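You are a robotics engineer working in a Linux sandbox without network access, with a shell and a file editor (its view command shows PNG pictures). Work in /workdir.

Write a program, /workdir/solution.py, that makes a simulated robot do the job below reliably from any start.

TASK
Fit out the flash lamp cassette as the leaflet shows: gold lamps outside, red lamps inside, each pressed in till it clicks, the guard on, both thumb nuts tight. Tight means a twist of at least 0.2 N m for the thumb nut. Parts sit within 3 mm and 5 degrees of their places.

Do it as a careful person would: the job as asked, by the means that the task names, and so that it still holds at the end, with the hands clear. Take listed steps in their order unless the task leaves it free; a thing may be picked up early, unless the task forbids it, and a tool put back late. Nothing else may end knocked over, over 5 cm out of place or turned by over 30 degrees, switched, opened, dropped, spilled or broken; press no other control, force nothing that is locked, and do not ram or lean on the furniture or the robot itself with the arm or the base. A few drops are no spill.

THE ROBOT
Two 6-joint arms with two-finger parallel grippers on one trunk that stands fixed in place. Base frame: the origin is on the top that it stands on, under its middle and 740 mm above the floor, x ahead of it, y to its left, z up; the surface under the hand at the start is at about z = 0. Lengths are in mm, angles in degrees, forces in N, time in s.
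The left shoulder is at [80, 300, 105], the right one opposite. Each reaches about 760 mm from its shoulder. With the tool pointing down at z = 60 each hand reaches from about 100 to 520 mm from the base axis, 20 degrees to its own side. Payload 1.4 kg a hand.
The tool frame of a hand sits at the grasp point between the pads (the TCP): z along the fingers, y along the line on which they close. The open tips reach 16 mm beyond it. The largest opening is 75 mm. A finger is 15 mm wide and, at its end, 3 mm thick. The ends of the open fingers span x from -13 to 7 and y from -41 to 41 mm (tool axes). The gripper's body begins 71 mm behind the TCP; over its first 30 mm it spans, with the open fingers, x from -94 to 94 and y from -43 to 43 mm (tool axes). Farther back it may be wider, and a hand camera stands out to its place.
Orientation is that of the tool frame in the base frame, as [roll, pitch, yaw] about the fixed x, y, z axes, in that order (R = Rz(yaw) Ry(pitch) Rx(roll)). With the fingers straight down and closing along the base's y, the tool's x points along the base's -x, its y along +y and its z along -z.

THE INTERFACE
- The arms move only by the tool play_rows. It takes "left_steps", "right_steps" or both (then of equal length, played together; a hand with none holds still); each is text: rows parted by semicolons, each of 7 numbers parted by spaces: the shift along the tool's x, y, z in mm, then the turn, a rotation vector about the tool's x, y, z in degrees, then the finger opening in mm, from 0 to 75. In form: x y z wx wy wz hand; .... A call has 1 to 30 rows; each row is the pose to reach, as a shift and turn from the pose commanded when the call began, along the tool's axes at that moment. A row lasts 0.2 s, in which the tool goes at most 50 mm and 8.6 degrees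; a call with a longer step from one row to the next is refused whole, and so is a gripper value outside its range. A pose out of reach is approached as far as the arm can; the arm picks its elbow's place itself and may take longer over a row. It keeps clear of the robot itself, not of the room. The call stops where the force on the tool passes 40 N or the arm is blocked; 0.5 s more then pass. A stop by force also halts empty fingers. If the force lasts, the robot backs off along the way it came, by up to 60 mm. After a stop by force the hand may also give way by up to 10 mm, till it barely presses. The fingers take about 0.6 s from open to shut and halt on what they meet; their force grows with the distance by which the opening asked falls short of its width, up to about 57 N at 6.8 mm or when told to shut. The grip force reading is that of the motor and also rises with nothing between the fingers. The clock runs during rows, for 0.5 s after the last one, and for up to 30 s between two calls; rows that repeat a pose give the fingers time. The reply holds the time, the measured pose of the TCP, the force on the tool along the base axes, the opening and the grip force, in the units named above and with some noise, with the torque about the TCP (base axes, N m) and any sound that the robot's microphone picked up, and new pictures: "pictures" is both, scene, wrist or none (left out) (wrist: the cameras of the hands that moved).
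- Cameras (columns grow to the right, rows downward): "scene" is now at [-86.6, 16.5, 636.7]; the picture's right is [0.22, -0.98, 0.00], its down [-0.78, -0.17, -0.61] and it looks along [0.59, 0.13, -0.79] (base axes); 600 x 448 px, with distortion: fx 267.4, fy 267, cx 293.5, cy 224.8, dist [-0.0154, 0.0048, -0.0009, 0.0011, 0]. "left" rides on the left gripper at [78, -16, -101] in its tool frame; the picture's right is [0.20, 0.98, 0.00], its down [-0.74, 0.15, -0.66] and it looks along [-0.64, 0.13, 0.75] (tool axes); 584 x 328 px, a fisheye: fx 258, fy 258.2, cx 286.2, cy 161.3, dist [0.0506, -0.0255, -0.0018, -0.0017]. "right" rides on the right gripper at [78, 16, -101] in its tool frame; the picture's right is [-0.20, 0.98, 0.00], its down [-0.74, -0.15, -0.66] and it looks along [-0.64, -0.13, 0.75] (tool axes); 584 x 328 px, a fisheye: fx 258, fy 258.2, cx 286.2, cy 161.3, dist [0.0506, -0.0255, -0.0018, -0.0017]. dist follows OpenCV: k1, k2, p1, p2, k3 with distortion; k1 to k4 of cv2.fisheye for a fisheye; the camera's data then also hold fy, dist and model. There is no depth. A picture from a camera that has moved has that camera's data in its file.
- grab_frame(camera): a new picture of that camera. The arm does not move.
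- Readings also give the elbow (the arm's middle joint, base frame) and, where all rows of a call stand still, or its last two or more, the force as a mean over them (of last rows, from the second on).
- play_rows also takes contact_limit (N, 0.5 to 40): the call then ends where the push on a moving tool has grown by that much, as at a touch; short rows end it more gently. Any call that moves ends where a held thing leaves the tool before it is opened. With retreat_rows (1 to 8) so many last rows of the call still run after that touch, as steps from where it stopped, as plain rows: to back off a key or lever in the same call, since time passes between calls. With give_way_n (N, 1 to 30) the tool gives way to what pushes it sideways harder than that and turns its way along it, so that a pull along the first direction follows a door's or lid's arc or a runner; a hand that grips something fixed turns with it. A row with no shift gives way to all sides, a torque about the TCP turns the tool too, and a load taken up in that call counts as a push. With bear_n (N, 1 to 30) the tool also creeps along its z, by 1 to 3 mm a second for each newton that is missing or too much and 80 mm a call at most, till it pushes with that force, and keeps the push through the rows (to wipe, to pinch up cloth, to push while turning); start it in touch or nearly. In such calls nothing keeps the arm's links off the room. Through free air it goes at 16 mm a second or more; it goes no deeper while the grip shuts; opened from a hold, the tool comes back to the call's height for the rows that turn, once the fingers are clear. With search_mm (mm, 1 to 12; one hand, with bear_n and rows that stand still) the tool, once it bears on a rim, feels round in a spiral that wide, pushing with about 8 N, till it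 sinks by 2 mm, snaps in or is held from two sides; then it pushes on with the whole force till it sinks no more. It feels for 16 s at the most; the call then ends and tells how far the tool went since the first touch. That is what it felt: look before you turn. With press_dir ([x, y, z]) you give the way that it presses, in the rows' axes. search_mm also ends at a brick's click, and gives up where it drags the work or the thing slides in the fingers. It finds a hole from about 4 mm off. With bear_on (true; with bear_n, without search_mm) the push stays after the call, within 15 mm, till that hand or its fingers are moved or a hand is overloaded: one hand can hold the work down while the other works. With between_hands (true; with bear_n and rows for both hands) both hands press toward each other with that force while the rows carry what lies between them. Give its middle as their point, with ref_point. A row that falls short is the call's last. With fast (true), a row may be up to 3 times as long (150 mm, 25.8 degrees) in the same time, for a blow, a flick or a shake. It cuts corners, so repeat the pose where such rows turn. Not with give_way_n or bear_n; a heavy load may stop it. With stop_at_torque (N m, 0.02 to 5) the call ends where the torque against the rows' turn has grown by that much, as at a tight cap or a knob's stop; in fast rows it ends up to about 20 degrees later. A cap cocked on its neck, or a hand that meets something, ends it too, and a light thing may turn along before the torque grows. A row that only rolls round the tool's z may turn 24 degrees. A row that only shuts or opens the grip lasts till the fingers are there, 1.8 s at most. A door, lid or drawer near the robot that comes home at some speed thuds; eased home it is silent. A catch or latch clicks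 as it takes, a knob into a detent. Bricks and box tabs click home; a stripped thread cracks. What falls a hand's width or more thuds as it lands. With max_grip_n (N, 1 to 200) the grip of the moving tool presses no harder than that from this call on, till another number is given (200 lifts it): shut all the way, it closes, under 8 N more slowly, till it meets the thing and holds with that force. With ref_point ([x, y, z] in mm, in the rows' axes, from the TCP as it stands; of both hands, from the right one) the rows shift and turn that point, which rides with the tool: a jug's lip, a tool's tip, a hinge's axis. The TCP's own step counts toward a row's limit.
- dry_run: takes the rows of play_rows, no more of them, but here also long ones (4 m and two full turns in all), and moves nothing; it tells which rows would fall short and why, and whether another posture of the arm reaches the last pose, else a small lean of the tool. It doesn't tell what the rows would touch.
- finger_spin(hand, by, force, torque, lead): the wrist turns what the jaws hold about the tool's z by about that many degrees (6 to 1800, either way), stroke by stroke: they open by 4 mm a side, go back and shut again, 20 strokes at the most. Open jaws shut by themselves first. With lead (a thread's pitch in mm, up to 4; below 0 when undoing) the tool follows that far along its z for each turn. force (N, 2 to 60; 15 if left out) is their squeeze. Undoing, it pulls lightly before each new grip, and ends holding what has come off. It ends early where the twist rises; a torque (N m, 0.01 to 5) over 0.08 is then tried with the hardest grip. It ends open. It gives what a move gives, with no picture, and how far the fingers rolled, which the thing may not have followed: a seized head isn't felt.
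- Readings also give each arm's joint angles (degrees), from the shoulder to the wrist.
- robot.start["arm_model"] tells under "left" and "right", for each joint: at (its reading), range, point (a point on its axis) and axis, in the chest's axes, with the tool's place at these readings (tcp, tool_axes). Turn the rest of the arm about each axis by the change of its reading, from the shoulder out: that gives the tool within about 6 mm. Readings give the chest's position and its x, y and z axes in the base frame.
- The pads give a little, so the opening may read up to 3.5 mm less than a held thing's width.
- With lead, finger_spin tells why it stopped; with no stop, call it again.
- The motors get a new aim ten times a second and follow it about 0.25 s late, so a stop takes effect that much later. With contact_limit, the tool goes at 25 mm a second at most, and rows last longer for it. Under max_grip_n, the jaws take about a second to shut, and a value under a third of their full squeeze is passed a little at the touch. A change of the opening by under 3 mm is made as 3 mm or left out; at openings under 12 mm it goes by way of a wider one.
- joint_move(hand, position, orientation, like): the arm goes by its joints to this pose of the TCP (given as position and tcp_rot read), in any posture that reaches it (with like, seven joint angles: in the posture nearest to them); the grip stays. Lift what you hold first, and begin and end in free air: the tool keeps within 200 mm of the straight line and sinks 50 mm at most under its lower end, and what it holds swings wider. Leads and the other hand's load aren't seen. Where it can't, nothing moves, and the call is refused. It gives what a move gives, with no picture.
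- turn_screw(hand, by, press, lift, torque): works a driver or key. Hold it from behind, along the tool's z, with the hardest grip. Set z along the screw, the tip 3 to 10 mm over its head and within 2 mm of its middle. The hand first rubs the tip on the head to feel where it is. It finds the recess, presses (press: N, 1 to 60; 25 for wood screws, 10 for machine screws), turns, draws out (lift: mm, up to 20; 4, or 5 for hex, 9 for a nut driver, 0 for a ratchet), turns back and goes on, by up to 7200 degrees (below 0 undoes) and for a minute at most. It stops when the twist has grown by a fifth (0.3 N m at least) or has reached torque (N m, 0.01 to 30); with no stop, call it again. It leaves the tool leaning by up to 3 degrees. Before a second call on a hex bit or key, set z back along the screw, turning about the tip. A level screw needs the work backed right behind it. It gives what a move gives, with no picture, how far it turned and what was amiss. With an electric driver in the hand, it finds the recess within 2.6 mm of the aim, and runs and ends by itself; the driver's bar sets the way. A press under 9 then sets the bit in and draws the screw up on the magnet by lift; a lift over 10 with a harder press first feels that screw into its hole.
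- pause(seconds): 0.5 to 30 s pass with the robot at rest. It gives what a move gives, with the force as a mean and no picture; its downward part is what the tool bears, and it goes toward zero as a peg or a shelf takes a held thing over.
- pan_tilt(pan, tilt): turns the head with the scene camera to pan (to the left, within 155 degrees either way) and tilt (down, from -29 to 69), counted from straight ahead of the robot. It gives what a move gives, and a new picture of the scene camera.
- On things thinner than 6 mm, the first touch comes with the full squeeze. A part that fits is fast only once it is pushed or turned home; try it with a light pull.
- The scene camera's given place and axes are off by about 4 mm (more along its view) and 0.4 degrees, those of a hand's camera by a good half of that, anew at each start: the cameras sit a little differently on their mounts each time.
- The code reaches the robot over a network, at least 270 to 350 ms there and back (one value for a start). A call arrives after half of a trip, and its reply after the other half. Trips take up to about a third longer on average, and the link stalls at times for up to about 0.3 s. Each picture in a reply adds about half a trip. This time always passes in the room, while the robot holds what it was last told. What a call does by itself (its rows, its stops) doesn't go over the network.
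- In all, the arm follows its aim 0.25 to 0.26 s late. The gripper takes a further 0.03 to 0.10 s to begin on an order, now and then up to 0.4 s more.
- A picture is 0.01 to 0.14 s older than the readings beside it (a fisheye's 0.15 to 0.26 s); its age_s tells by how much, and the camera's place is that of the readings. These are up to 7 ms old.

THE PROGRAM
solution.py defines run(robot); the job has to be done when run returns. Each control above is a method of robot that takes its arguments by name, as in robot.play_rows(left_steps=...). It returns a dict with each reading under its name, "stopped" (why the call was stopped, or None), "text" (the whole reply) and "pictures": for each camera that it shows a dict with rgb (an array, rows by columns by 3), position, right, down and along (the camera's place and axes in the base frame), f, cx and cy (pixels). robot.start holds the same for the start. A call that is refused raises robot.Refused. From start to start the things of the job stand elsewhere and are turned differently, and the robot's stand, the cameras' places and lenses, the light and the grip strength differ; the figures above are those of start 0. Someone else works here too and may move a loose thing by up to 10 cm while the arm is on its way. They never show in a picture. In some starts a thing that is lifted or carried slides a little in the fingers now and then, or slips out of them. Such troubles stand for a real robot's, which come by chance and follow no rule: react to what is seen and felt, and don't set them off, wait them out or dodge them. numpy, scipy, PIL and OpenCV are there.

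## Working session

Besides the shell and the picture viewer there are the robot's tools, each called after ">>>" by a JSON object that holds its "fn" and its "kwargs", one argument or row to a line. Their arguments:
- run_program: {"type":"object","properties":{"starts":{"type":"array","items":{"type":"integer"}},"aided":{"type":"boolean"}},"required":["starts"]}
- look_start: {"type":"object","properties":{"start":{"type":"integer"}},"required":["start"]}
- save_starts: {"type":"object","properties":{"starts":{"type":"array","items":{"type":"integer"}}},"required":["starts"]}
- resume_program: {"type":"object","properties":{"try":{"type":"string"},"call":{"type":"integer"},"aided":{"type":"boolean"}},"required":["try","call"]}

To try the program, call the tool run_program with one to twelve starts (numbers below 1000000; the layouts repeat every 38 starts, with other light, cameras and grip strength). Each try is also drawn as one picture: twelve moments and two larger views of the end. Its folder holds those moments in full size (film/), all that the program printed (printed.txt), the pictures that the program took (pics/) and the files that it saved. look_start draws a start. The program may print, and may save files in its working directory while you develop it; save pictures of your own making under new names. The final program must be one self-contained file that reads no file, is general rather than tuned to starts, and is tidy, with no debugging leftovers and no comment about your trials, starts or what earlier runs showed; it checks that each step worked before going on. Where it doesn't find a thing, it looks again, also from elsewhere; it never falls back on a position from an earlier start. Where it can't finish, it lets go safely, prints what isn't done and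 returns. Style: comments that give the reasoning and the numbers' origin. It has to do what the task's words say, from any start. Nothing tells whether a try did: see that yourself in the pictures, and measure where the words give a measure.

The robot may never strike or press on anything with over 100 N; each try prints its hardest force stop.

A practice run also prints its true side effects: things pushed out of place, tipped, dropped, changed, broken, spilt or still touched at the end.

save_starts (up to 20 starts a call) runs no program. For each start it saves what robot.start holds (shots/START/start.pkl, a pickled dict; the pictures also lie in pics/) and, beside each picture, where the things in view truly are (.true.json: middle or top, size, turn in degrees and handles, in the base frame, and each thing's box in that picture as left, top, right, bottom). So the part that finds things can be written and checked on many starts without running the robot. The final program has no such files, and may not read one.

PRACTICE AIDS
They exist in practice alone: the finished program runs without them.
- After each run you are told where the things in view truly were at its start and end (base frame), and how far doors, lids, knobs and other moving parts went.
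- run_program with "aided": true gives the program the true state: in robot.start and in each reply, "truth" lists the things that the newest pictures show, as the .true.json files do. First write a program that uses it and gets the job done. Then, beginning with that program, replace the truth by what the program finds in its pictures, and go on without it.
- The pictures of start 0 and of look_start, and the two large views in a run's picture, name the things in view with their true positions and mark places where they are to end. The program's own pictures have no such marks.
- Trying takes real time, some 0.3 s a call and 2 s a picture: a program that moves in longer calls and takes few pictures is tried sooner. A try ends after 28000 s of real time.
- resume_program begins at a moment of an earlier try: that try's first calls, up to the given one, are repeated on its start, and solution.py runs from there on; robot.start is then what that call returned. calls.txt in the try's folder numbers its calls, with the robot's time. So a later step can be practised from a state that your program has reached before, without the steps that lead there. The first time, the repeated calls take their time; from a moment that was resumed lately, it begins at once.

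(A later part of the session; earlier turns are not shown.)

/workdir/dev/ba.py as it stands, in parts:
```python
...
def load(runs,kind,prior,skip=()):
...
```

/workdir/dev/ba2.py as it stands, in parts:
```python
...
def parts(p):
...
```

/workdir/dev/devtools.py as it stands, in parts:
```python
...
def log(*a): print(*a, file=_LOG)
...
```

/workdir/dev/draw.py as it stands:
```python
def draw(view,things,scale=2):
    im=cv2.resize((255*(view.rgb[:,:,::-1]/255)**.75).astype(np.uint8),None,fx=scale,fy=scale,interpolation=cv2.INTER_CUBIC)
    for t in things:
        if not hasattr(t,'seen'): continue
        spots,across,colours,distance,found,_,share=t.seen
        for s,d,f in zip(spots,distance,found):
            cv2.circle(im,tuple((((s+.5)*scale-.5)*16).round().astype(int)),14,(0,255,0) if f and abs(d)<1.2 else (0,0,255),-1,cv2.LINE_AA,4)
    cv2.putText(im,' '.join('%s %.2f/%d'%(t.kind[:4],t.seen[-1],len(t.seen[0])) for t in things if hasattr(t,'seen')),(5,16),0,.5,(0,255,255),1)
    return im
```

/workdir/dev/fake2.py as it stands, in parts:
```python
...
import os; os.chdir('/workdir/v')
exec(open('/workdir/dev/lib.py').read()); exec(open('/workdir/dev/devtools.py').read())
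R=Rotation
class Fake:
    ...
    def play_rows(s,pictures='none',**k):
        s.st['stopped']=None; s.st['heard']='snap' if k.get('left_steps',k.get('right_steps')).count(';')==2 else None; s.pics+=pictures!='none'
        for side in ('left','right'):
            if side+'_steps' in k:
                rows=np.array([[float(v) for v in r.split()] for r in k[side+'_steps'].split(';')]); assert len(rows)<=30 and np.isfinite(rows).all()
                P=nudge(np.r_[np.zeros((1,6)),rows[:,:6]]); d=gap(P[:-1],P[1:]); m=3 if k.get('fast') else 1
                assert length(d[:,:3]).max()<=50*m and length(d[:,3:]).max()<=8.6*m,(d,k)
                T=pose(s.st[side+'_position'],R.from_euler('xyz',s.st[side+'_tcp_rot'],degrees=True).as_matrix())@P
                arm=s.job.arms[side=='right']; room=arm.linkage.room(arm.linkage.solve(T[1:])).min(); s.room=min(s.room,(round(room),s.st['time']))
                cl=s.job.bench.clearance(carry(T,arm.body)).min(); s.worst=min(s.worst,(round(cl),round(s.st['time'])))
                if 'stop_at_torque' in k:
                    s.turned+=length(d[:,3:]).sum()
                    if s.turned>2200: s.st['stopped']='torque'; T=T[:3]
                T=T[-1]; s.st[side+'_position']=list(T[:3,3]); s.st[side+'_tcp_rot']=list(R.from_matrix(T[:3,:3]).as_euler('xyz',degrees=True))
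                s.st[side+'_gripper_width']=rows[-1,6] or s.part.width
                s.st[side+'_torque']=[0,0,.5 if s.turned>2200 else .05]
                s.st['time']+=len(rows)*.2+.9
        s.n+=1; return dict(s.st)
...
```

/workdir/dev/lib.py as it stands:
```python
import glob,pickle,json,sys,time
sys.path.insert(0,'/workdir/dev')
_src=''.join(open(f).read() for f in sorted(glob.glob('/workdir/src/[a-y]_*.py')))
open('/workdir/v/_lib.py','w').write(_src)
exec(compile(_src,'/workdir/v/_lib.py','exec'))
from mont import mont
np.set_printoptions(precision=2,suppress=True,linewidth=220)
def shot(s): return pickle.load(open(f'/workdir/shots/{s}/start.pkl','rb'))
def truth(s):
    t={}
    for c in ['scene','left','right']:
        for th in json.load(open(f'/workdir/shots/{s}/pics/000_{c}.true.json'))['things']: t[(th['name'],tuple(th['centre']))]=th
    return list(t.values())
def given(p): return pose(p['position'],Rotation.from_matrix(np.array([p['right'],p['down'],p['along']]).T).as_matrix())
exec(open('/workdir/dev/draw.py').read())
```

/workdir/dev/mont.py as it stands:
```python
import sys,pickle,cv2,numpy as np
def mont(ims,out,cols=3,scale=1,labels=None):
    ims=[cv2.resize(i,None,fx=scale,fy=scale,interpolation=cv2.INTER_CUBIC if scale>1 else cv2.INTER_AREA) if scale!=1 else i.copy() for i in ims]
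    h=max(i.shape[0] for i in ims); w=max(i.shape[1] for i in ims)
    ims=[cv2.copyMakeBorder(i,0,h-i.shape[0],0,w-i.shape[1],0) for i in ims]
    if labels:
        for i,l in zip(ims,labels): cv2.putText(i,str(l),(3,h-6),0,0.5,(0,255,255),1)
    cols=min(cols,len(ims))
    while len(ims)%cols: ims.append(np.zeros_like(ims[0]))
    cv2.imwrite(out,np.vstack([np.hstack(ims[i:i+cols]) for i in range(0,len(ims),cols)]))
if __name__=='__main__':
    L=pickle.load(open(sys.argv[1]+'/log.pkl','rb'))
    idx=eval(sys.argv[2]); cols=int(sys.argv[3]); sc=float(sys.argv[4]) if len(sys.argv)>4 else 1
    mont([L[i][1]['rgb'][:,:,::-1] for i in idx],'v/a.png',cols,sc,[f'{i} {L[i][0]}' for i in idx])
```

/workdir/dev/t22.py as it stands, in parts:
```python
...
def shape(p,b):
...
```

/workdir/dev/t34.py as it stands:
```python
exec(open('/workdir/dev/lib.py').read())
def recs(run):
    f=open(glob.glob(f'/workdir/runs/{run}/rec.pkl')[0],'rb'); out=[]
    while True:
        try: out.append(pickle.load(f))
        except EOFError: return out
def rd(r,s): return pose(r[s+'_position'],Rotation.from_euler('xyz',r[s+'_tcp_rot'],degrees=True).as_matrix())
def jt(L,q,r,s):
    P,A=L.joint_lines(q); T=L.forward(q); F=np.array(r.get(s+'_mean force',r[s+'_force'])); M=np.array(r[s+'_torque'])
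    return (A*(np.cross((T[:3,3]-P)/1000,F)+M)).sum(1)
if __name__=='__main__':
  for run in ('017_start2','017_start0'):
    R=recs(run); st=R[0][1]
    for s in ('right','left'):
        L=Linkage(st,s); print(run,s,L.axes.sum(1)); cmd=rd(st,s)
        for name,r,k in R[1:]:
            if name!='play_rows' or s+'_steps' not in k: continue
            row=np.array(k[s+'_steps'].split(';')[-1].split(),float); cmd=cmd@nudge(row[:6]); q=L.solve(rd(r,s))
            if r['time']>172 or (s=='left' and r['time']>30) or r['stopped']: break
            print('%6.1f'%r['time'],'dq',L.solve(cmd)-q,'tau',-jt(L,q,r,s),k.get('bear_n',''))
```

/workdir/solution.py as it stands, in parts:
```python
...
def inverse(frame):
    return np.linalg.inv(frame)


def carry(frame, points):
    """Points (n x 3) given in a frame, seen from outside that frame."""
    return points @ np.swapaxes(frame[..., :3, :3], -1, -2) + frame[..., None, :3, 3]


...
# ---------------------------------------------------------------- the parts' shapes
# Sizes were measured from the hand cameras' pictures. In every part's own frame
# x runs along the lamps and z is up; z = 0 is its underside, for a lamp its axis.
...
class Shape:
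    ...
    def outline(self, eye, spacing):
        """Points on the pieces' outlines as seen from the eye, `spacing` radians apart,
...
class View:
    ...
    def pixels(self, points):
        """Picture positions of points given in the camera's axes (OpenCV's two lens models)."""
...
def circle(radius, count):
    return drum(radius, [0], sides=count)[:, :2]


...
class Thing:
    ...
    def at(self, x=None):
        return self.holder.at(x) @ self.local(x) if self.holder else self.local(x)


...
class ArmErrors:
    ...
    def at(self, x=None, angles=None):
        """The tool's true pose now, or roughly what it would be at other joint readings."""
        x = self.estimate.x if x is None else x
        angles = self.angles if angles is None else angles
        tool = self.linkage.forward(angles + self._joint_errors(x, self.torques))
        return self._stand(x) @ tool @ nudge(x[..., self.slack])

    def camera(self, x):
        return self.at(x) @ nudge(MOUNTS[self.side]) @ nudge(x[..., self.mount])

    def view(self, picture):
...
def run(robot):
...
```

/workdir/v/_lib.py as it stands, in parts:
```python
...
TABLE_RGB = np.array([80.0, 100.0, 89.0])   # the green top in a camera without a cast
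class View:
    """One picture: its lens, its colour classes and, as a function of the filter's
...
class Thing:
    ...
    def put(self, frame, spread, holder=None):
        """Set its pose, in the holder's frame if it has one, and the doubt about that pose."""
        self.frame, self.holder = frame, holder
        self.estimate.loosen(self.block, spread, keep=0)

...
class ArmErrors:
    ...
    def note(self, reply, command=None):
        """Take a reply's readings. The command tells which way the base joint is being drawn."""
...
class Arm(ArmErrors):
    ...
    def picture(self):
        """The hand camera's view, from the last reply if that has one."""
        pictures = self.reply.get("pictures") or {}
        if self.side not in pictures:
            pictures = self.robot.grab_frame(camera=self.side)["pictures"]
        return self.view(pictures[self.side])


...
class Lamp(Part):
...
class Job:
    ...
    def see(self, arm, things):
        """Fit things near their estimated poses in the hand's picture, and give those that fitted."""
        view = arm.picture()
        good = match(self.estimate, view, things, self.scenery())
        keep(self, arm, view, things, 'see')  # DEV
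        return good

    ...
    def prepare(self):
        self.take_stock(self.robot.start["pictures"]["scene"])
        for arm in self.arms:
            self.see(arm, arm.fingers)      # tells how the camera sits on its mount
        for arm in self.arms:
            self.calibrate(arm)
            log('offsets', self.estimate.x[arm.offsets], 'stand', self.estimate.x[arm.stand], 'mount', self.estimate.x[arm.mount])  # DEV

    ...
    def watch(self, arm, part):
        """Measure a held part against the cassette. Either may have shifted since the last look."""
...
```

```bash
cd /workdir && awk '/PLAN red left home cost 2.0/,/TROUBLE the red lamp stays/' runs/019_start0/log.txt | cut -c1-180 | sed 's/cass true[^e]*err/c/' ; grep -B7 'TROUBLE the cassette' runs/019_start0/log.txt | grep -v '^  \[' | cut -c1-180
```

```text
PLAN red left home cost 2.0 {'_pitch': 25.0, '_roll': 12.0, '_back': 42.0} [ 413.9 -198. ] -> [410.5 231.7] 0.0
  [ 130.8] l 14 [ 416.  -148.6   46. ] F [-2.7  2.2 -0.9] w 30.2 g 0 tw 0.03    
  pic 021 see red 0.80/134 | red true [ 429 -194    9]/-94/0 err [-15.   -4.1  -0. ]
  [ 134.5] l 13 [ 417.5 -150.3   20.2] F [-0.5  1.2  1.7] w 30.2 g 0 tw 0.02    
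  [ 136.2] l  3 [ 417.9 -150.6   19.6] F [ 0.2 -0.   1.7] w 10.9 g 58 tw 0.03    
  pic 022 see red 0.45/89 | red true [ 431 -194    9]/-94/0 err [-15.9  -4.6   1.5]
  [ 138.2] l  5 [ 417.3 -149.    40.9] F [ 1.9 -3.   0.6] w 10.8 g 57 tw -0.01    
  [ 140.2] l  5 [ 410.1 -139.8   86.8] F [ 4.7 -5.7  1.3] w 10.8 g 57 tw 0.00    
  [ 143.8] l 14 [404.6 277.5  93.7] F [ 3.7 -0.   0.8] w 10.8 g 56 tw 0.01    
  pic 023 see cass 0.79/136 red 0.96/24 | c [-8.5 -4.1 -0.1] red true [421 234  80]/-83/1 err [-9.9 -2.1  3.8]
  [ 147.5] l 13 [405.2 276.1  60.1] F [ 0.3 -0.7 -0.8] w 10.8 g 57 tw 0.01    
  pic 024 see cass 0.85/391 red 0.75/28 | c [-8.1 -4.4 -0.1] red true [421 234  47]/-83/2 err [-8.9 -3.6  3.7]
over 26.0 [ 1.1  1.6 25.2  1.1  0.9 28.4] in hand [-1.4 -0.2 -0.2  0.4 -0.1 -0.2]
  [ 151.1] l 12 [403.3 277.4  52. ] F [-0.6 -0.2 -1.5] w 10.8 g 57 tw -0.05    
  pic 025 see cass 0.87/446 red 0.76/29 | c [-8.2 -4.3 -0.1] red true [419 235  39]/-83/1 err [-9.2 -3.6  3.1]
over 18.0 [-0.  -0.7 18.7 -0.  -1.  17.7] in hand [-1.6 -0.4 -0.4  0.4  0.2 -0.4]
  [ 154.6] l 12 [404.1 277.8  51.3] F [0.2 0.  0.5] w 10.8 g 57 tw -0.02    
  pic 026 see cass 0.86/448 red 0.72/29 | c [-8.3 -4.2 -0.1] red true [420 235  38]/-83/1 err [-9.5 -2.9  3.4]
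over 18.0 [-0.5  0.3 18.  -0.5 -0.3 17. ] in hand [-2.  -0.4 -0.4  0.5  0.3 -0.4]
  [ 158.4] l 13 [403.7 279.   39.3] F [-1.   0.3  3.6] w 10.6 g 57 tw 0.09    
  pic 027 see cass 0.85/440 red 0.96/25 | c [-8.3 -4.2 -0.1] red true [420 237  29]/-83/3 err [-9.1 -1.   1. ]
over -2.0 [-4.4 -0.4  5.2 -4.4  2.1  7. ] in hand [-4.  -0.1 -0.3  0.9 -0.2 -0.2]
  [ 162.1] l 13 [405.  275.7  60.3] F [ 0.   0.1 -0.7] w 10.6 g 57 tw 0.01    
  pic 028 see cass 0.85/349 red 0.75/32 | c [-8.  -4.1 -0.1] red true [420 232  49]/-84/3 err [-9.   0.2  1.1]
over 26.0 [-0.5  0.4 26.5 -0.5  0.  25.8] in hand [-4.5 -0.3 -0.3  1.1  0.  -0.1]
  [ 165.7] l 12 [404.1 274.9  50.4] F [ 1.5  0.4 -0.7] w 10.6 g 57 tw -0.02    
  pic 029 see cass 0.88/449 red 0.76/33 | c [-7.9 -4.3 -0.1] red true [419 232  40]/-83/3 err [-8.8  0.5  0.5]
over 18.0 [-1.  -1.  17.  -1.  -0.3 16.1] in hand [-4.9 -0.2 -0.3  1.4  0.2 -0. ]
  [ 169.2] l 12 [404.6 273.8  51.9] F [ 1.  -0.3  0.4] w 10.6 g 57 tw 0.03    
  pic 030 see cass 0.84/402 red 0.76/33 | c [-7.9 -4.1 -0.1] red true [419 230  41]/-84/3 err [-8.5  1.1  1.4]
over 18.0 [ 0.6 -0.4 18.6  0.6 -0.6 18.3] in hand [-5.2 -0.2 -0.2  1.4  0.3  0. ]
  [ 172.8] l 12 [404.8 273.9  51.7] F [ 1.5 -1.  -0.4] w 10.6 g 57 tw 0.01    
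  pic 031 see cass 0.87/425 red 0.78/32 | c [-7.8 -4.1 -0.1] red true [419 231  41]/-84/4 err [-8.4  0.7  1.1]
over 18.0 [ 0.1 -0.2 18.   0.1 -0.6 18.4] in hand [-5.4 -0.2 -0.2  1.3  0.4  0.1]
  [ 176.5] l 13 [404.9 272.2  40.5] F [-3.1  0.6  4.2] w 10.6 g 57 tw 0.04    
  pic 032 see cass 0.88/456 red 0.83/30 | c [-7.8 -4.1 -0.1] red true [420 230  32]/-83/4 err [-8.3  1.3  0.3]
over -2.0 [ 0.5 -0.9  6.7  0.5  2.3 10. ] in hand [-5.6 -0.  -0.1  1.2  0.1  0.2]
  [ 180.2] l 13 [404.2 273.7  59.6] F [ 0.  -0.7 -1.2] w 10.6 g 58 tw 0.04    
  pic 033 see cass 0.81/329 red 0.79/33 | c [-7.6 -3.9 -0.1] red true [418 230  49]/-84/4 err [-7.8  0.   0.8]
over 26.0 [ 1.9 -0.7 25.1  1.8 -1.6 26.6] in hand [-4.4 -0.1 -0.2  1.8 -0.3  0. ]
  [ 183.8] l 12 [404.8 274.8  52.4] F [ 1.3  0.6 -0.3] w 10.6 g 57 tw 0.01    
  pic 034 see cass 0.87/412 red 0.72/32 | c [-7.6 -4.1 -0. ] red true [419 232  41]/-83/4 err [-7.9  0.1  1.3]
over 18.0 [-0.3 -0.4 18.6 -0.3  0.3 18. ] in hand [-4.6 -0.  -0.1  1.8 -0.3  0. ]
  [ 187.5] l 13 [405.3 273.8  40.9] F [-2.9 -0.1  4.1] w 10.6 g 57 tw 0.07    
  pic 035 see cass 0.89/444 red 0.81/31 | c [-7.6 -4.1 -0. ] red true [420 230  32]/-83/5 err [-8.   0.9  0.1]
over -2.0 [ 1.1 -0.8  6.5  1.   2.2  9.7] in hand [-5.   0.1 -0.1  1.9 -0.4  0.2]
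  [ 191.2] l 13 [405.  274.8  60.3] F [ 0.6  1.1 -0.5] w 10.6 g 57 tw -0.00    
  pic 036 see cass 0.84/343 red 0.71/31 | c [-7.6 -4.2 -0.1] red true [419 232  49]/-84/4 err [-8.3  0.6  0.9]
over 26.0 [-0.9  0.1 26.  -0.9 -0.7 25.8] in hand [-5.2  0.1 -0.   1.6 -0.4  0.2]
  [ 194.7] l 12 [405.1 273.7  50.1] F [ 0.4 -0.5  0.1] w 10.6 g 57 tw 0.01    
  pic 037 see cass 0.87/428 red 0.70/33 | c [-7.7 -4.4 -0. ] red true [420 231  40]/-84/4 err [-8.5  0.6  0.4]
over 18.0 [-0.  -0.1 16.3 -0.   0.8 16.5] in hand [-5.3  0.2  0.1  1.3 -0.4  0.3]
  [ 198.3] l 12 [405.3 273.8  52.5] F [-1.4  0.8 -0.4] w 10.6 g 56 tw -0.05    
  pic 038 see cass 0.88/405 red 0.76/33 | c [-7.7 -4.4 -0. ] red true [419 231  42]/-84/4 err [-7.6  0.9  0.9]
over 18.0 [-0.3  0.2 19.  -0.3  0.4 18.9] in hand [-5.6  0.2  0.1  1.2 -0.3  0.4]
  [ 202.0] l 13 [404.3 272.8  40.7] F [-2.   0.2  4.8] w 10.6 g 57 tw 0.09    
  pic 039 see cass 0.87/454 red 0.88/32 | c [-7.7 -4.4 -0. ] red true [419 230  32]/-83/4 err [-7.9  1.6 -0.1]
over -2.0 [-0.1 -1.3  7.2 -0.1  1.2  8.7] in hand [-6.   0.2  0.1  1.1 -0.2  0.5]
TROUBLE the red lamp stays up on the rim of its place
  pic 053 see cass 0.51/227 red 0.62/24 | cass true [381 232  27]/-83/0 err [-7.6 -1.8 -0.1] red true [339 226  80]/-87/2 err [-2.5 -9.5  9.5]
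  pic 054 see cass 0.28/336 red 0.33/42 | cass true [381 232  27]/-83/0 err [-7.6 -1.8 -0.1] red true [342 234  39]/-86/3 err [-3.3 -8.   9. ]
  pic 055 see red 0.51/41 | red true [342 234  39]/-86/3 err [-3.3 -7.1 11.8]
find cassette [np.float64(0.52), np.float64(0.48)]
  pic 056 find cass 0.22/277 | cass true [381 232  27]/-83/0 err [-7.6 -1.7 -0.1]
TROUBLE the cassette is not where it was
--
  pic 070 see gold 0.80/88 | gold true [ 164 -115    9]/-73/0 err [-14.4  -1.9   1.1]
  pic 071 see cass 0.44/131 gold 0.88/34 | cass true [381 232  27]/-83/0 err [-2.7 -5.2  0. ] gold true [460 245  87]/-79/3 err [-8.5 -3.5  1.1]
find cassette [np.float64(0.38)]
  pic 072 find cass 0.31/175 | cass true [381 232  27]/-83/0 err [-2.7 -5.2  0. ]
TROUBLE the cassette is not where it was
--
  pic 075 see gold 0.77/90 | gold true [ 162 -119    9]/-73/0 err [-13.6  -3.2   1.7]
  pic 076 see cass 0.45/119 gold 0.91/34 | cass true [381 232  27]/-83/0 err [-3.1 -5.6  0. ] gold true [460 243  84]/-79/3 err [-9.1 -3.7  1.2]
find cassette [np.float64(0.36)]
  pic 077 find cass 0.34/168 | cass true [381 232  27]/-83/0 err [-3.1 -5.6  0. ]
TROUBLE the cassette is not where it was
--
  pic 080 see gold 0.81/88 | gold true [ 164 -121    9]/-74/0 err [-14.2  -5.1   1.5]
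  pic 081 see cass 0.48/122 gold 0.88/32 | cass true [381 232  27]/-83/0 err [-3.5 -6.   0.1] gold true [462 243  86]/-79/4 err [-10.1  -4.3   0.7]
find cassette [np.float64(0.36)]
  pic 082 find cass 0.33/174 | cass true [381 232  27]/-83/0 err [-3.5 -6.   0.1]
TROUBLE the cassette is not where it was
--
  pic 085 see gold 0.67/86 | gold true [ 163 -130    9]/-73/0 err [-11.  -10.4   1.8]
  pic 086 see cass 0.38/125 gold 0.55/31 | cass true [381 232  27]/-83/0 err [-3.8 -6.3  0.1] gold true [461 250  84]/-79/2 err [ -8.7 -10.9   1.1]
find cassette [np.float64(0.37)]
  pic 087 find cass 0.34/172 | cass true [381 232  27]/-83/0 err [-3.8 -6.3  0.1]
TROUBLE the cassette is not where it was
```

```bash
cd /workdir && cat dev/km.py; python3 dev/km.py 019_start0 "[22,26,27,30]" 2 0.65
```

```text
import sys,cv2
sys.path.insert(0,'/workdir/dev')
from mont import mont
idx=eval(sys.argv[2]); cols=int(sys.argv[3]) if len(sys.argv)>3 else 3; sc=float(sys.argv[4]) if len(sys.argv)>4 else .5
import glob
d=sorted(glob.glob('/workdir/runs/'+sys.argv[1]+'*'))[0]
mont([i for i in (cv2.imread(d+'/k%03d.jpg'%i) for i in idx) if i is not None],'/workdir/v/a.png',cols,sc)
```

View /workdir/v/a.png

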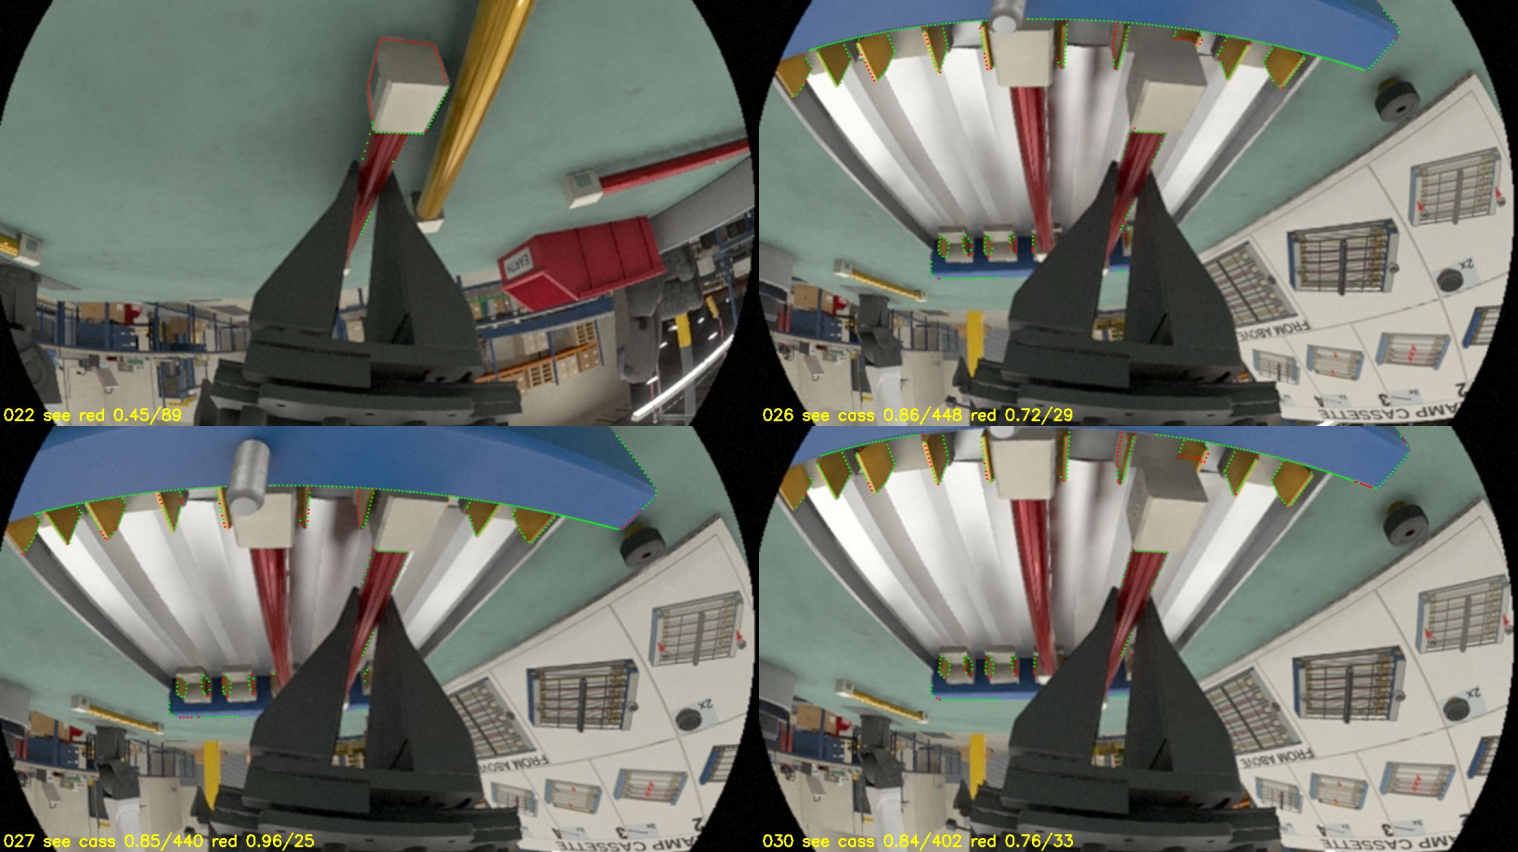

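```bash
cd /workdir && cp solution.py runs/019_start0/sol.py && cp solution.py runs/019_start2/sol.py && cat > dev/replay.py <<'E'
# open-loop replay of a recorded try: replay(run, hook) calls hook(job, arm, view, things, n) after picture n was fitted
import os; os.makedirs('/workdir/v/rp',exist_ok=True); os.chdir('/workdir/v/rp')
exec(open('/workdir/dev/lib.py').read()); exec(open('/workdir/dev/devtools.py').read())
class End(Exception): pass
class Tape:
    class Refused(Exception): pass
    def __init__(s,run):
        s.f=open(glob.glob(f'/workdir/runs/{run}*/rec.pkl')[0],'rb'); s.start=pickle.load(s.f)[1]
    def __getattr__(s,name):
        def call(**k):
            try: n,reply,kk=pickle.load(s.f)
            except EOFError: raise End('end of tape')
            if n!=name or set(k)!=set(kk) or k.get('pictures')!=kk.get('pictures'): raise End(f'mismatch at {reply.get("time")} {n} {name}')
            return reply
        return call
_keep=keep
def replay(run_,hook=None,last=9999,draw=False):
    global keep,Rec
    _N[0]=0
    def keep(job,arm,view,things,tag=''):
        n=_N[0]
        if hook: hook(job,arm,view,things,n)
        _keep(job,arm,view,things,tag)
        if n>=last: raise End('last')
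    Rec=lambda r:r
    try: run(Tape(run_))
    except End as e: print('replay:',e)
def overlay(view,things,scenery,x=None,sc=3):
    im=cv2.resize((255*(view.rgb[:,:,::-1]/255)**.75).astype(np.uint8),None,fx=sc,fy=sc,interpolation=cv2.INTER_CUBIC)
    for t,col in things:
        xx=t.estimate.x if x is None else x; fr=inverse(view.camera(xx))@t.at(xx); eye=inverse(fr)[:3,3]
        for s in view.pixels(carry(fr,t.shape.outline(eye,2/258)[0])): cv2.circle(im,tuple((((s+.5)*sc-.5)*16).round().astype(int)),12,col,-1,cv2.LINE_AA,4)
    return im
E
cat > dev/t35.py <<'E'
exec(open('/workdir/dev/replay.py').read())
ims=[]
def hook(job,arm,view,things,n):
    if n>=20:
        p=job.parts[1]; x=job.estimate.x
        print(n,'mount',x[arm.mount],'slack',x[arm.slack],'blk',x[p.block],'sd',np.sqrt(np.diag(job.estimate.cov))[p.block])
    if n in (22,26,30,39):
        im=overlay(view,[(p,(0,255,0))],[]); ims.append(im[0:700,500:1300])
replay('019_start0',hook,39); mont(ims,'/workdir/v/a.png',4,.55)
E
python3 dev/t35.py
```

```text
replay: mismatch at 45.9 play_rows play_rowsTraceback (most recent call last):
  File "/workdir/dev/t35.py", line 9, in <module>
    replay('019_start0',hook,39); mont(ims,'/workdir/v/a.png',4,.55)
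                                  ~~~~^^^^^^^^^^^^^^^^^^^^^^^^^^^^^^
  File "/workdir/dev/mont.py", line 4, in mont
    h=max(i.shape[0] for i in ims); w=max(i.shape[1] for i in ims)
ValueError: max() iterable argument is empty
```

View /workdir/v/a.png

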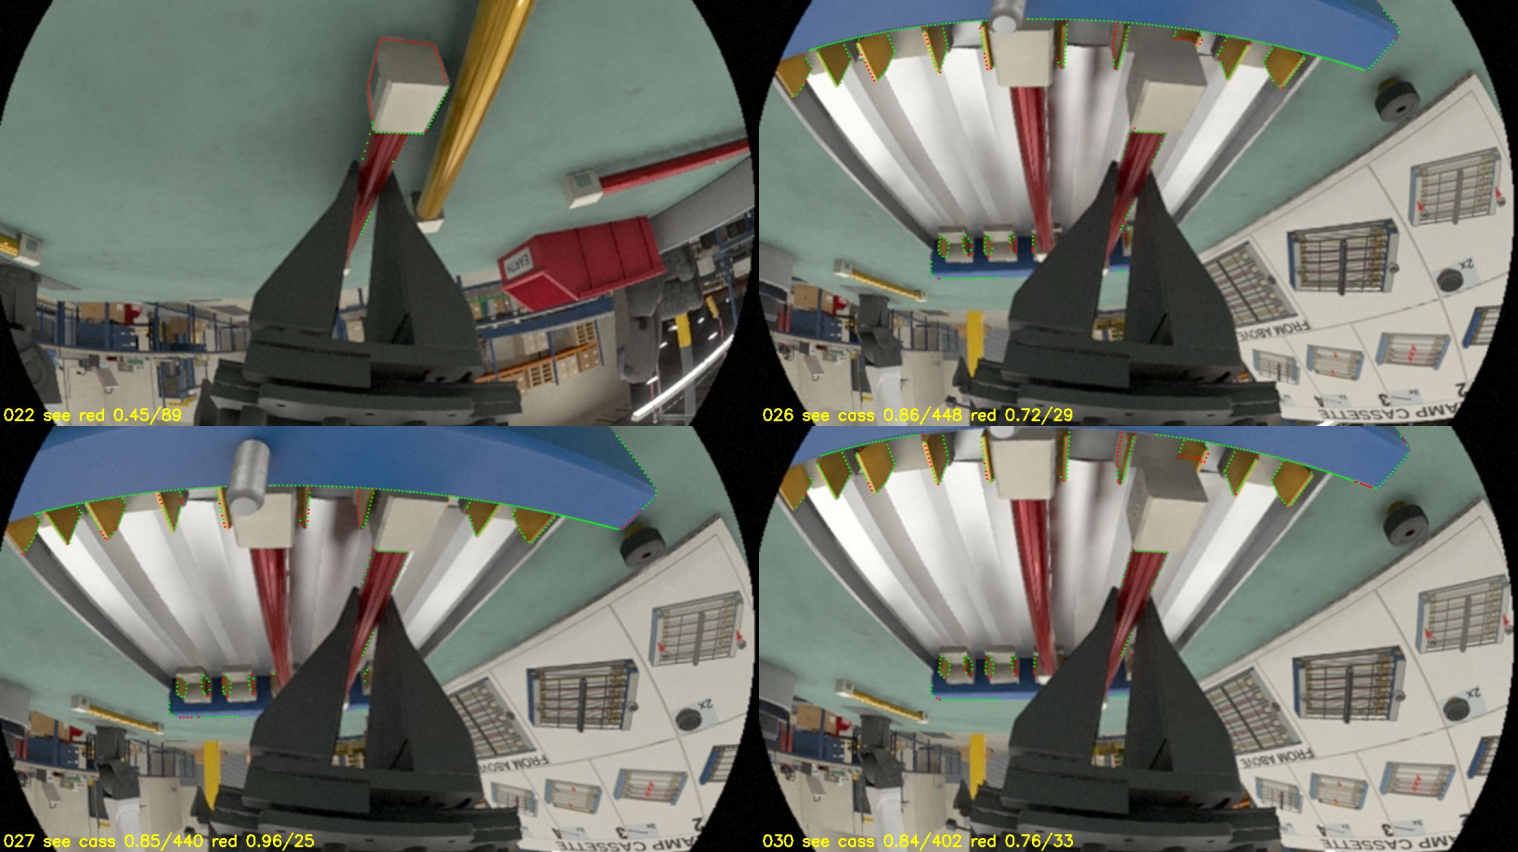

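```bash
cd /workdir && diff <(head -32 v/rp/log.txt | cut -c1-150) <(head -32 runs/019_start0/log.txt| cut -c1-150)
```

```text
7,14c7,14
< find cassette [np.float64(0.77), np.float64(0.71), np.float64(0.69), np.float64(0.62)]
<   pic 002 find cass 0.86/334 | cass true [381 232  27]/-83/0 err [-4.9 -1.  -0. ]
<   [  13.4] l 18 [317.7 243.9 150.1] F [ 0.  -0.8 -0.2] w 75.0 g 0 tw -0.01    
<   pic 003 see cass 0.89/312 | cass true [381 232  27]/-83/0 err [-5.1 -1.9 -0. ]
<   [  19.3] l 24 [317.4 244.3 129.1] F [-0.8 -0.8 -1. ] w 75.0 g 0 tw -0.00    
<   pic 004 see cass 0.91/352 | cass true [381 232  27]/-83/0 err [-6. -1. -0.]
< offsets [-0.3 -1.1  0.5  0.9 -0.8  1.9] stand [ 0.  -0.2  0.2  0.1 -0.2  0. ] mount [ 1.  -0.7 -0.9  0.3  0.1  0.1]
<   [  22.5] l 11 [230.8 536.8 140.4] F [-1.4 -2.  -1.1] w 75.0 g 0 tw -0.00    
---
> find cassette [np.float64(0.73), np.float64(0.69), np.float64(0.69), np.float64(0.56)]
>   pic 002 find cass 0.86/335 | cass true [381 232  27]/-83/0 err [-4.9 -1.1 -0. ]
>   [  13.4] l 18 [317.7 244.2 150. ] F [ 0.  -0.8 -0.2] w 75.0 g 0 tw -0.01    
>   pic 003 see cass 0.90/311 | cass true [381 232  27]/-83/0 err [-4.9 -1.8 -0. ]
>   [  19.3] l 24 [317.5 244.2 129.1] F [-0.8 -0.8 -1. ] w 75.0 g 0 tw -0.00    
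>   pic 004 see cass 0.90/353 | cass true [381 232  27]/-83/0 err [-5.9 -1.  -0. ]
> offsets [-0.2 -1.1  0.5  0.9 -0.8  1.9] stand [-0.1 -0.2  0.1  0.  -0.2 -0. ] mount [ 1.  -0.7 -0.9  0.3  0.1  0.1]
>   [  22.5] l 11 [231.  537.  140.1] F [-1.4 -2.  -1.1] w 75.0 g 0 tw -0.00    
16,22c16,32
< find cassette [np.float64(0.61), np.float64(0.44), np.float64(0.39), np.float64(0.38)]
<   pic 005 find cass 0.90/274 | cass true [381 232  27]/-83/0 err [-3.8  2.3  0. ]
<   [  34.8] r 18 [322.6 155.3 133.1] F [-0.1  0.4  0. ] w 75.0 g 0 tw 0.04    
<   pic 006 see cass 0.89/337 | cass true [381 232  27]/-83/0 err [-4.4  2.1  0. ]
<   [  41.6] r 24 [327.9 160.8 112.8] F [-0.1 -0.4  0.7] w 75.0 g 0 tw 0.00    
<   pic 007 see cass 0.84/241 | cass true [381 232  27]/-83/0 err [-4.5  2.2 -0. ]
< offsets [ 0.2 -0.4  0.1 -0.8  0.1  1.9] stand [-2.4 -1.5 -0.  -0.2 -0.9  0. ] mount [ 0.4 -0.8 -0.8 -0.   0.  -0. ]
---
> find cassette [np.float64(0.56), np.float64(0.51), np.float64(0.49), np.float64(0.45)]
>   pic 005 find cass 0.70/262 | cass true [381 232  27]/-83/0 err [-10.3 -10.3  -0. ]
>   [  34.8] r 18 [322.4 145.4 150.5] F [-0.1  0.4  0. ] w 75.0 g 0 tw 0.04    
>   pic 006 see cass 0.36/333 | cass true [381 232  27]/-83/0 err [-10.3 -10.3  -0. ]
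> find cassette [np.float64(0.68), np.float64(0.64), np.float64(0.64), np.float64(0.63)]
>   pic 007 find cass 0.35/325 | cass true [381 232  27]/-83/0 err [-10.3 -10.3  -0. ]
>   [  41.6] r 24 [330.7 151.8 131.4] F [-0.1 -0.4  0.7] w 75.0 g 0 tw 0.00    
>   pic 008 see cass 0.58/198 | cass true [381 232  27]/-83/0 err [-9.9 -4.6 -0. ]
>   [  45.9] r 15 [299.1 108.  227.6] F [-0.5  1.3  1.1] w 75.0 g 0 tw -0.06    
>   pic 009 see cass 0.63/197 | cass true [381 232  27]/-83/0 err [-8.5 -3.1 -0.1]
> offsets [ 0.9  1.7 -7.9  6.1  1.1  1.6] stand [ 2.8 -3.   5.7  0.1 -0.1  0. ] mount [ 0.1 -0.3 -0.9  0.2  0.2  0. ]
>   [  51.3] r 22 [ 243.9 -551.2  157.9] F [ 1.9 -2.4  0.8] w 75.0 g 0 tw 0.03    
> stock: cassette 0.69 [375. 230.] leaflet 1.00 [588. 170.]
>    gold 1.00 162,-113 gold 0.85 456,-98 nut 1.00 156,301 nut 0.98 540,331 red 0.97 303,-56 red 0.83 393,-140 red 0.82 657,-134
>   [  58.5] l 19 [274.2  25.1  99.4] F [-2.   2.8 -1.3] w 75.0 g 0 tw 0.02    
> find red [np.float64(0.87), np.float64(0.58)]
>   pic 010 find red 0.88/139 | red true [306 -58   9]/-70/0 err [-13.7  -3.1   0. ]
```

```bash
cd /workdir && cat > dev/t35.py <<'E'
exec(open('/workdir/dev/replay.py').read())
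ims=[]
T=Tape('019_start0'); job=Job(T); job.prepare(); arm=job.arms[0]; p=job.parts[1]; job.parts[0].put(job.parts[0].place,np.zeros(6),job.cassette)
g=np.where((Lamp._pitch==25)&(Lamp._roll==12)&(Lamp._back==42))[0][0]; grip=Lamp.grips[g]
while 1:
    n,r,k=pickle.load(T.f)
    if n!='play_rows' or 'left_steps' not in k: continue
    arm.reply=r; arm.note(r); t=r['time']
    if t<136: continue
    if t>165: break
    if not r.get('pictures'): continue
    if t<137: p.put(inverse(grip),p.play,arm); job.see(arm,[p])
    else: job.watch(arm,p)
    x=job.estimate.x
    print(t,'mount',x[arm.mount],'slack',x[arm.slack],'blk',x[p.block],'sd',np.sqrt(np.diag(job.estimate.cov))[p.block])
    if t in (136.2,154.6,158.4,162.1): ims.append(overlay(arm.picture(),[(p,(0,255,0))],[])[0:700,650:1150])
mont(ims,'/workdir/v/a.png',4,.8)
E
python3 dev/t35.py; grep pic v/rp/log.txt | tail -7 | cut -c1-170
```

```text
136.2 mount [ 1.1 -0.7 -0.9  0.3  0.   0.1] slack [ 0. -0. -0.  0.  0.  0.] blk [0. 0. 0. 0. 0. 0.] sd [2.  0.5 0.8 1.5 0.7 0.4]
143.8 mount [ 1.  -0.7 -0.9  0.3  0.1  0.1] slack [ 0.2  0.   0.  -0.  -0.  -0. ] blk [-2.3 -0.3 -0.1 -0.1  0.2 -0.1] sd [1.2 0.3 0.6 1.3 0.5 0.3]
147.5 mount [ 0.9 -0.7 -0.9  0.3  0.1  0.1] slack [ 0.4 -0.   0.  -0.   0.  -0. ] blk [-1.4 -0.2 -0.2  0.4 -0.1 -0.2] sd [0.6 0.3 0.6 1.2 0.4 0.3]
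151.1 mount [ 0.9 -0.7 -0.9  0.3  0.1  0.1] slack [ 0.4 -0.  -0.  -0.   0.  -0. ] blk [-1.6 -0.4 -0.4  0.4  0.2 -0.4] sd [0.7 0.3 0.6 1.1 0.4 0.3]
154.6 mount [ 0.9 -0.7 -0.9  0.3  0.1  0.1] slack [ 0.3  0.1  0.   0.   0.  -0. ] blk [-2.  -0.5 -0.4  0.5  0.4 -0.4] sd [0.8 0.3 0.7 1.1 0.5 0.3]
158.4 mount [ 0.9 -0.7 -0.9  0.3  0.1  0.1] slack [ 0.4  0.2 -0.1  0.   0.  -0.1] blk [-4.  -0.1 -0.4  1.  -0.2 -0.1] sd [0.8 0.3 0.7 1.  0.5 0.3]
162.1 mount [ 0.9 -0.7 -0.9  0.3  0.1  0.1] slack [ 0.1 -0.   0.1  0.   0.  -0. ] blk [-4.5 -0.3 -0.3  1.1 -0.  -0.1] sd [0.9 0.3 0.7 0.9 0.5 0.3]
  pic 008 see red 0.45/88 | red true [ 431 -194    9]/-94/0 err [-0.3  0.7  8.4]
  pic 009 see cass 0.78/134 red 0.96/24 | cass true [381 232  27]/-83/0 err [-3.4  1.9  0. ] red true [421 234  80]/-83/1 err [-4.9  5.2  3.7]
  pic 010 see cass 0.84/391 red 0.71/28 | cass true [381 232  27]/-83/0 err [-3.   1.3 -0. ] red true [421 234  47]/-83/2 err [-4.   3.4  3.7]
  pic 011 see cass 0.86/450 red 0.76/29 | cass true [381 232  27]/-83/0 err [-3.1  1.3 -0. ] red true [419 235  39]/-83/1 err [-4.3  3.2  3.1]
  pic 012 see cass 0.86/455 red 0.72/29 | cass true [381 232  27]/-83/0 err [-3.2  1.4 -0. ] red true [420 235  38]/-83/1 err [-4.7  4.   3.4]
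  pic 013 see cass 0.87/445 red 0.96/25 | cass true [381 232  27]/-83/0 err [-3.3  1.2 -0. ] red true [420 237  29]/-83/3 err [-4.5  5.6  0.8]
  pic 014 see cass 0.84/350 red 0.77/31 | cass true [381 232  27]/-83/0 err [-3.1  1.  -0. ] red true [420 232  49]/-84/3 err [-4.3  6.6  1. ]/workdir/dev/t35.py:15: RuntimeWarning: invalid value encountered in sqrt
  print(t,'mount',x[arm.mount],'slack',x[arm.slack],'blk',x[p.block],'sd',np.sqrt(np.diag(job.estimate.cov))[p.block])
```

View /workdir/v/a.png

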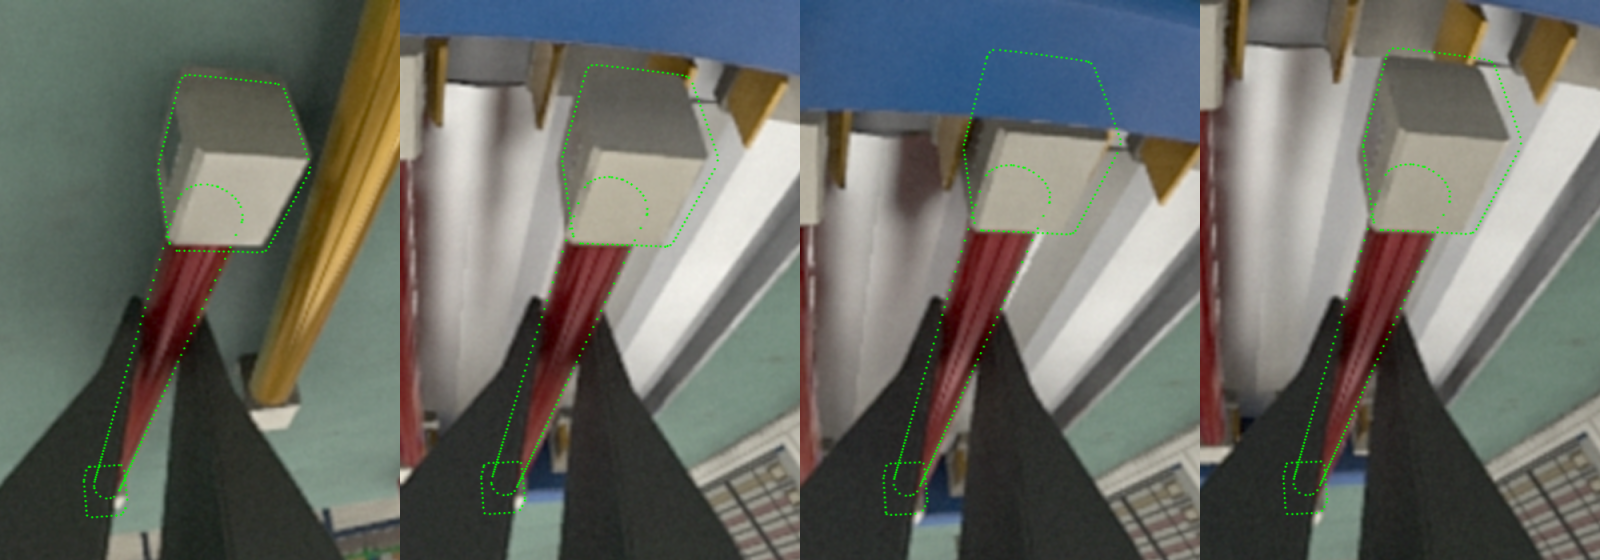

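```bash
cd /workdir && cat > dev/t36.py <<'E'
exec(open('/workdir/dev/t34.py').read().split("if __name__")[0])
ims=[]
for run,ts in (('019_start0',(136.2,154.6)),('019_start0',(85,)),('019_start2',(85,140,300)),('017_start2',(141.5,))):
    R=[r[1] for r in recs(run)[1:] if r[0]=='play_rows' and r[1].get('pictures')]
    for t in ts:
        r=min(R,key=lambda r:abs(r['time']-t)); p=list(r['pictures'].values())[0]; C=given(p); v=View(p,lambda x:C,None)
        rgb=cv2.GaussianBlur(v.rgb,(0,0),.6)*TABLE_RGB/v.table; l=np.log(rgb+8); w=l[...,0]-l[...,2]
        a=np.clip(rgb[...,::-1],0,255).astype(np.uint8); b=cv2.applyColorMap(np.clip((w+.15)/.45*255,0,255).astype(np.uint8),cv2.COLORMAP_JET)
        c=300 if 'left' in r['pictures'] else 280
        ims.append(np.vstack([a[:230,c-85:c+85],b[:230,c-85:c+85]])); print(v.table)
mont(ims,'/workdir/v/a.png',7,1.4)
E
python3 dev/t36.py
```

```text
[ 95.64 116.48 102.68]
[105.42 126.12 110.1 ]
[ 94.32 114.98  99.98]
[ 83.08 105.12  93.04]
[100.06 124.32 109.48]
[ 96.08 120.04 105.72]
[ 92.6  115.3  101.32]
```

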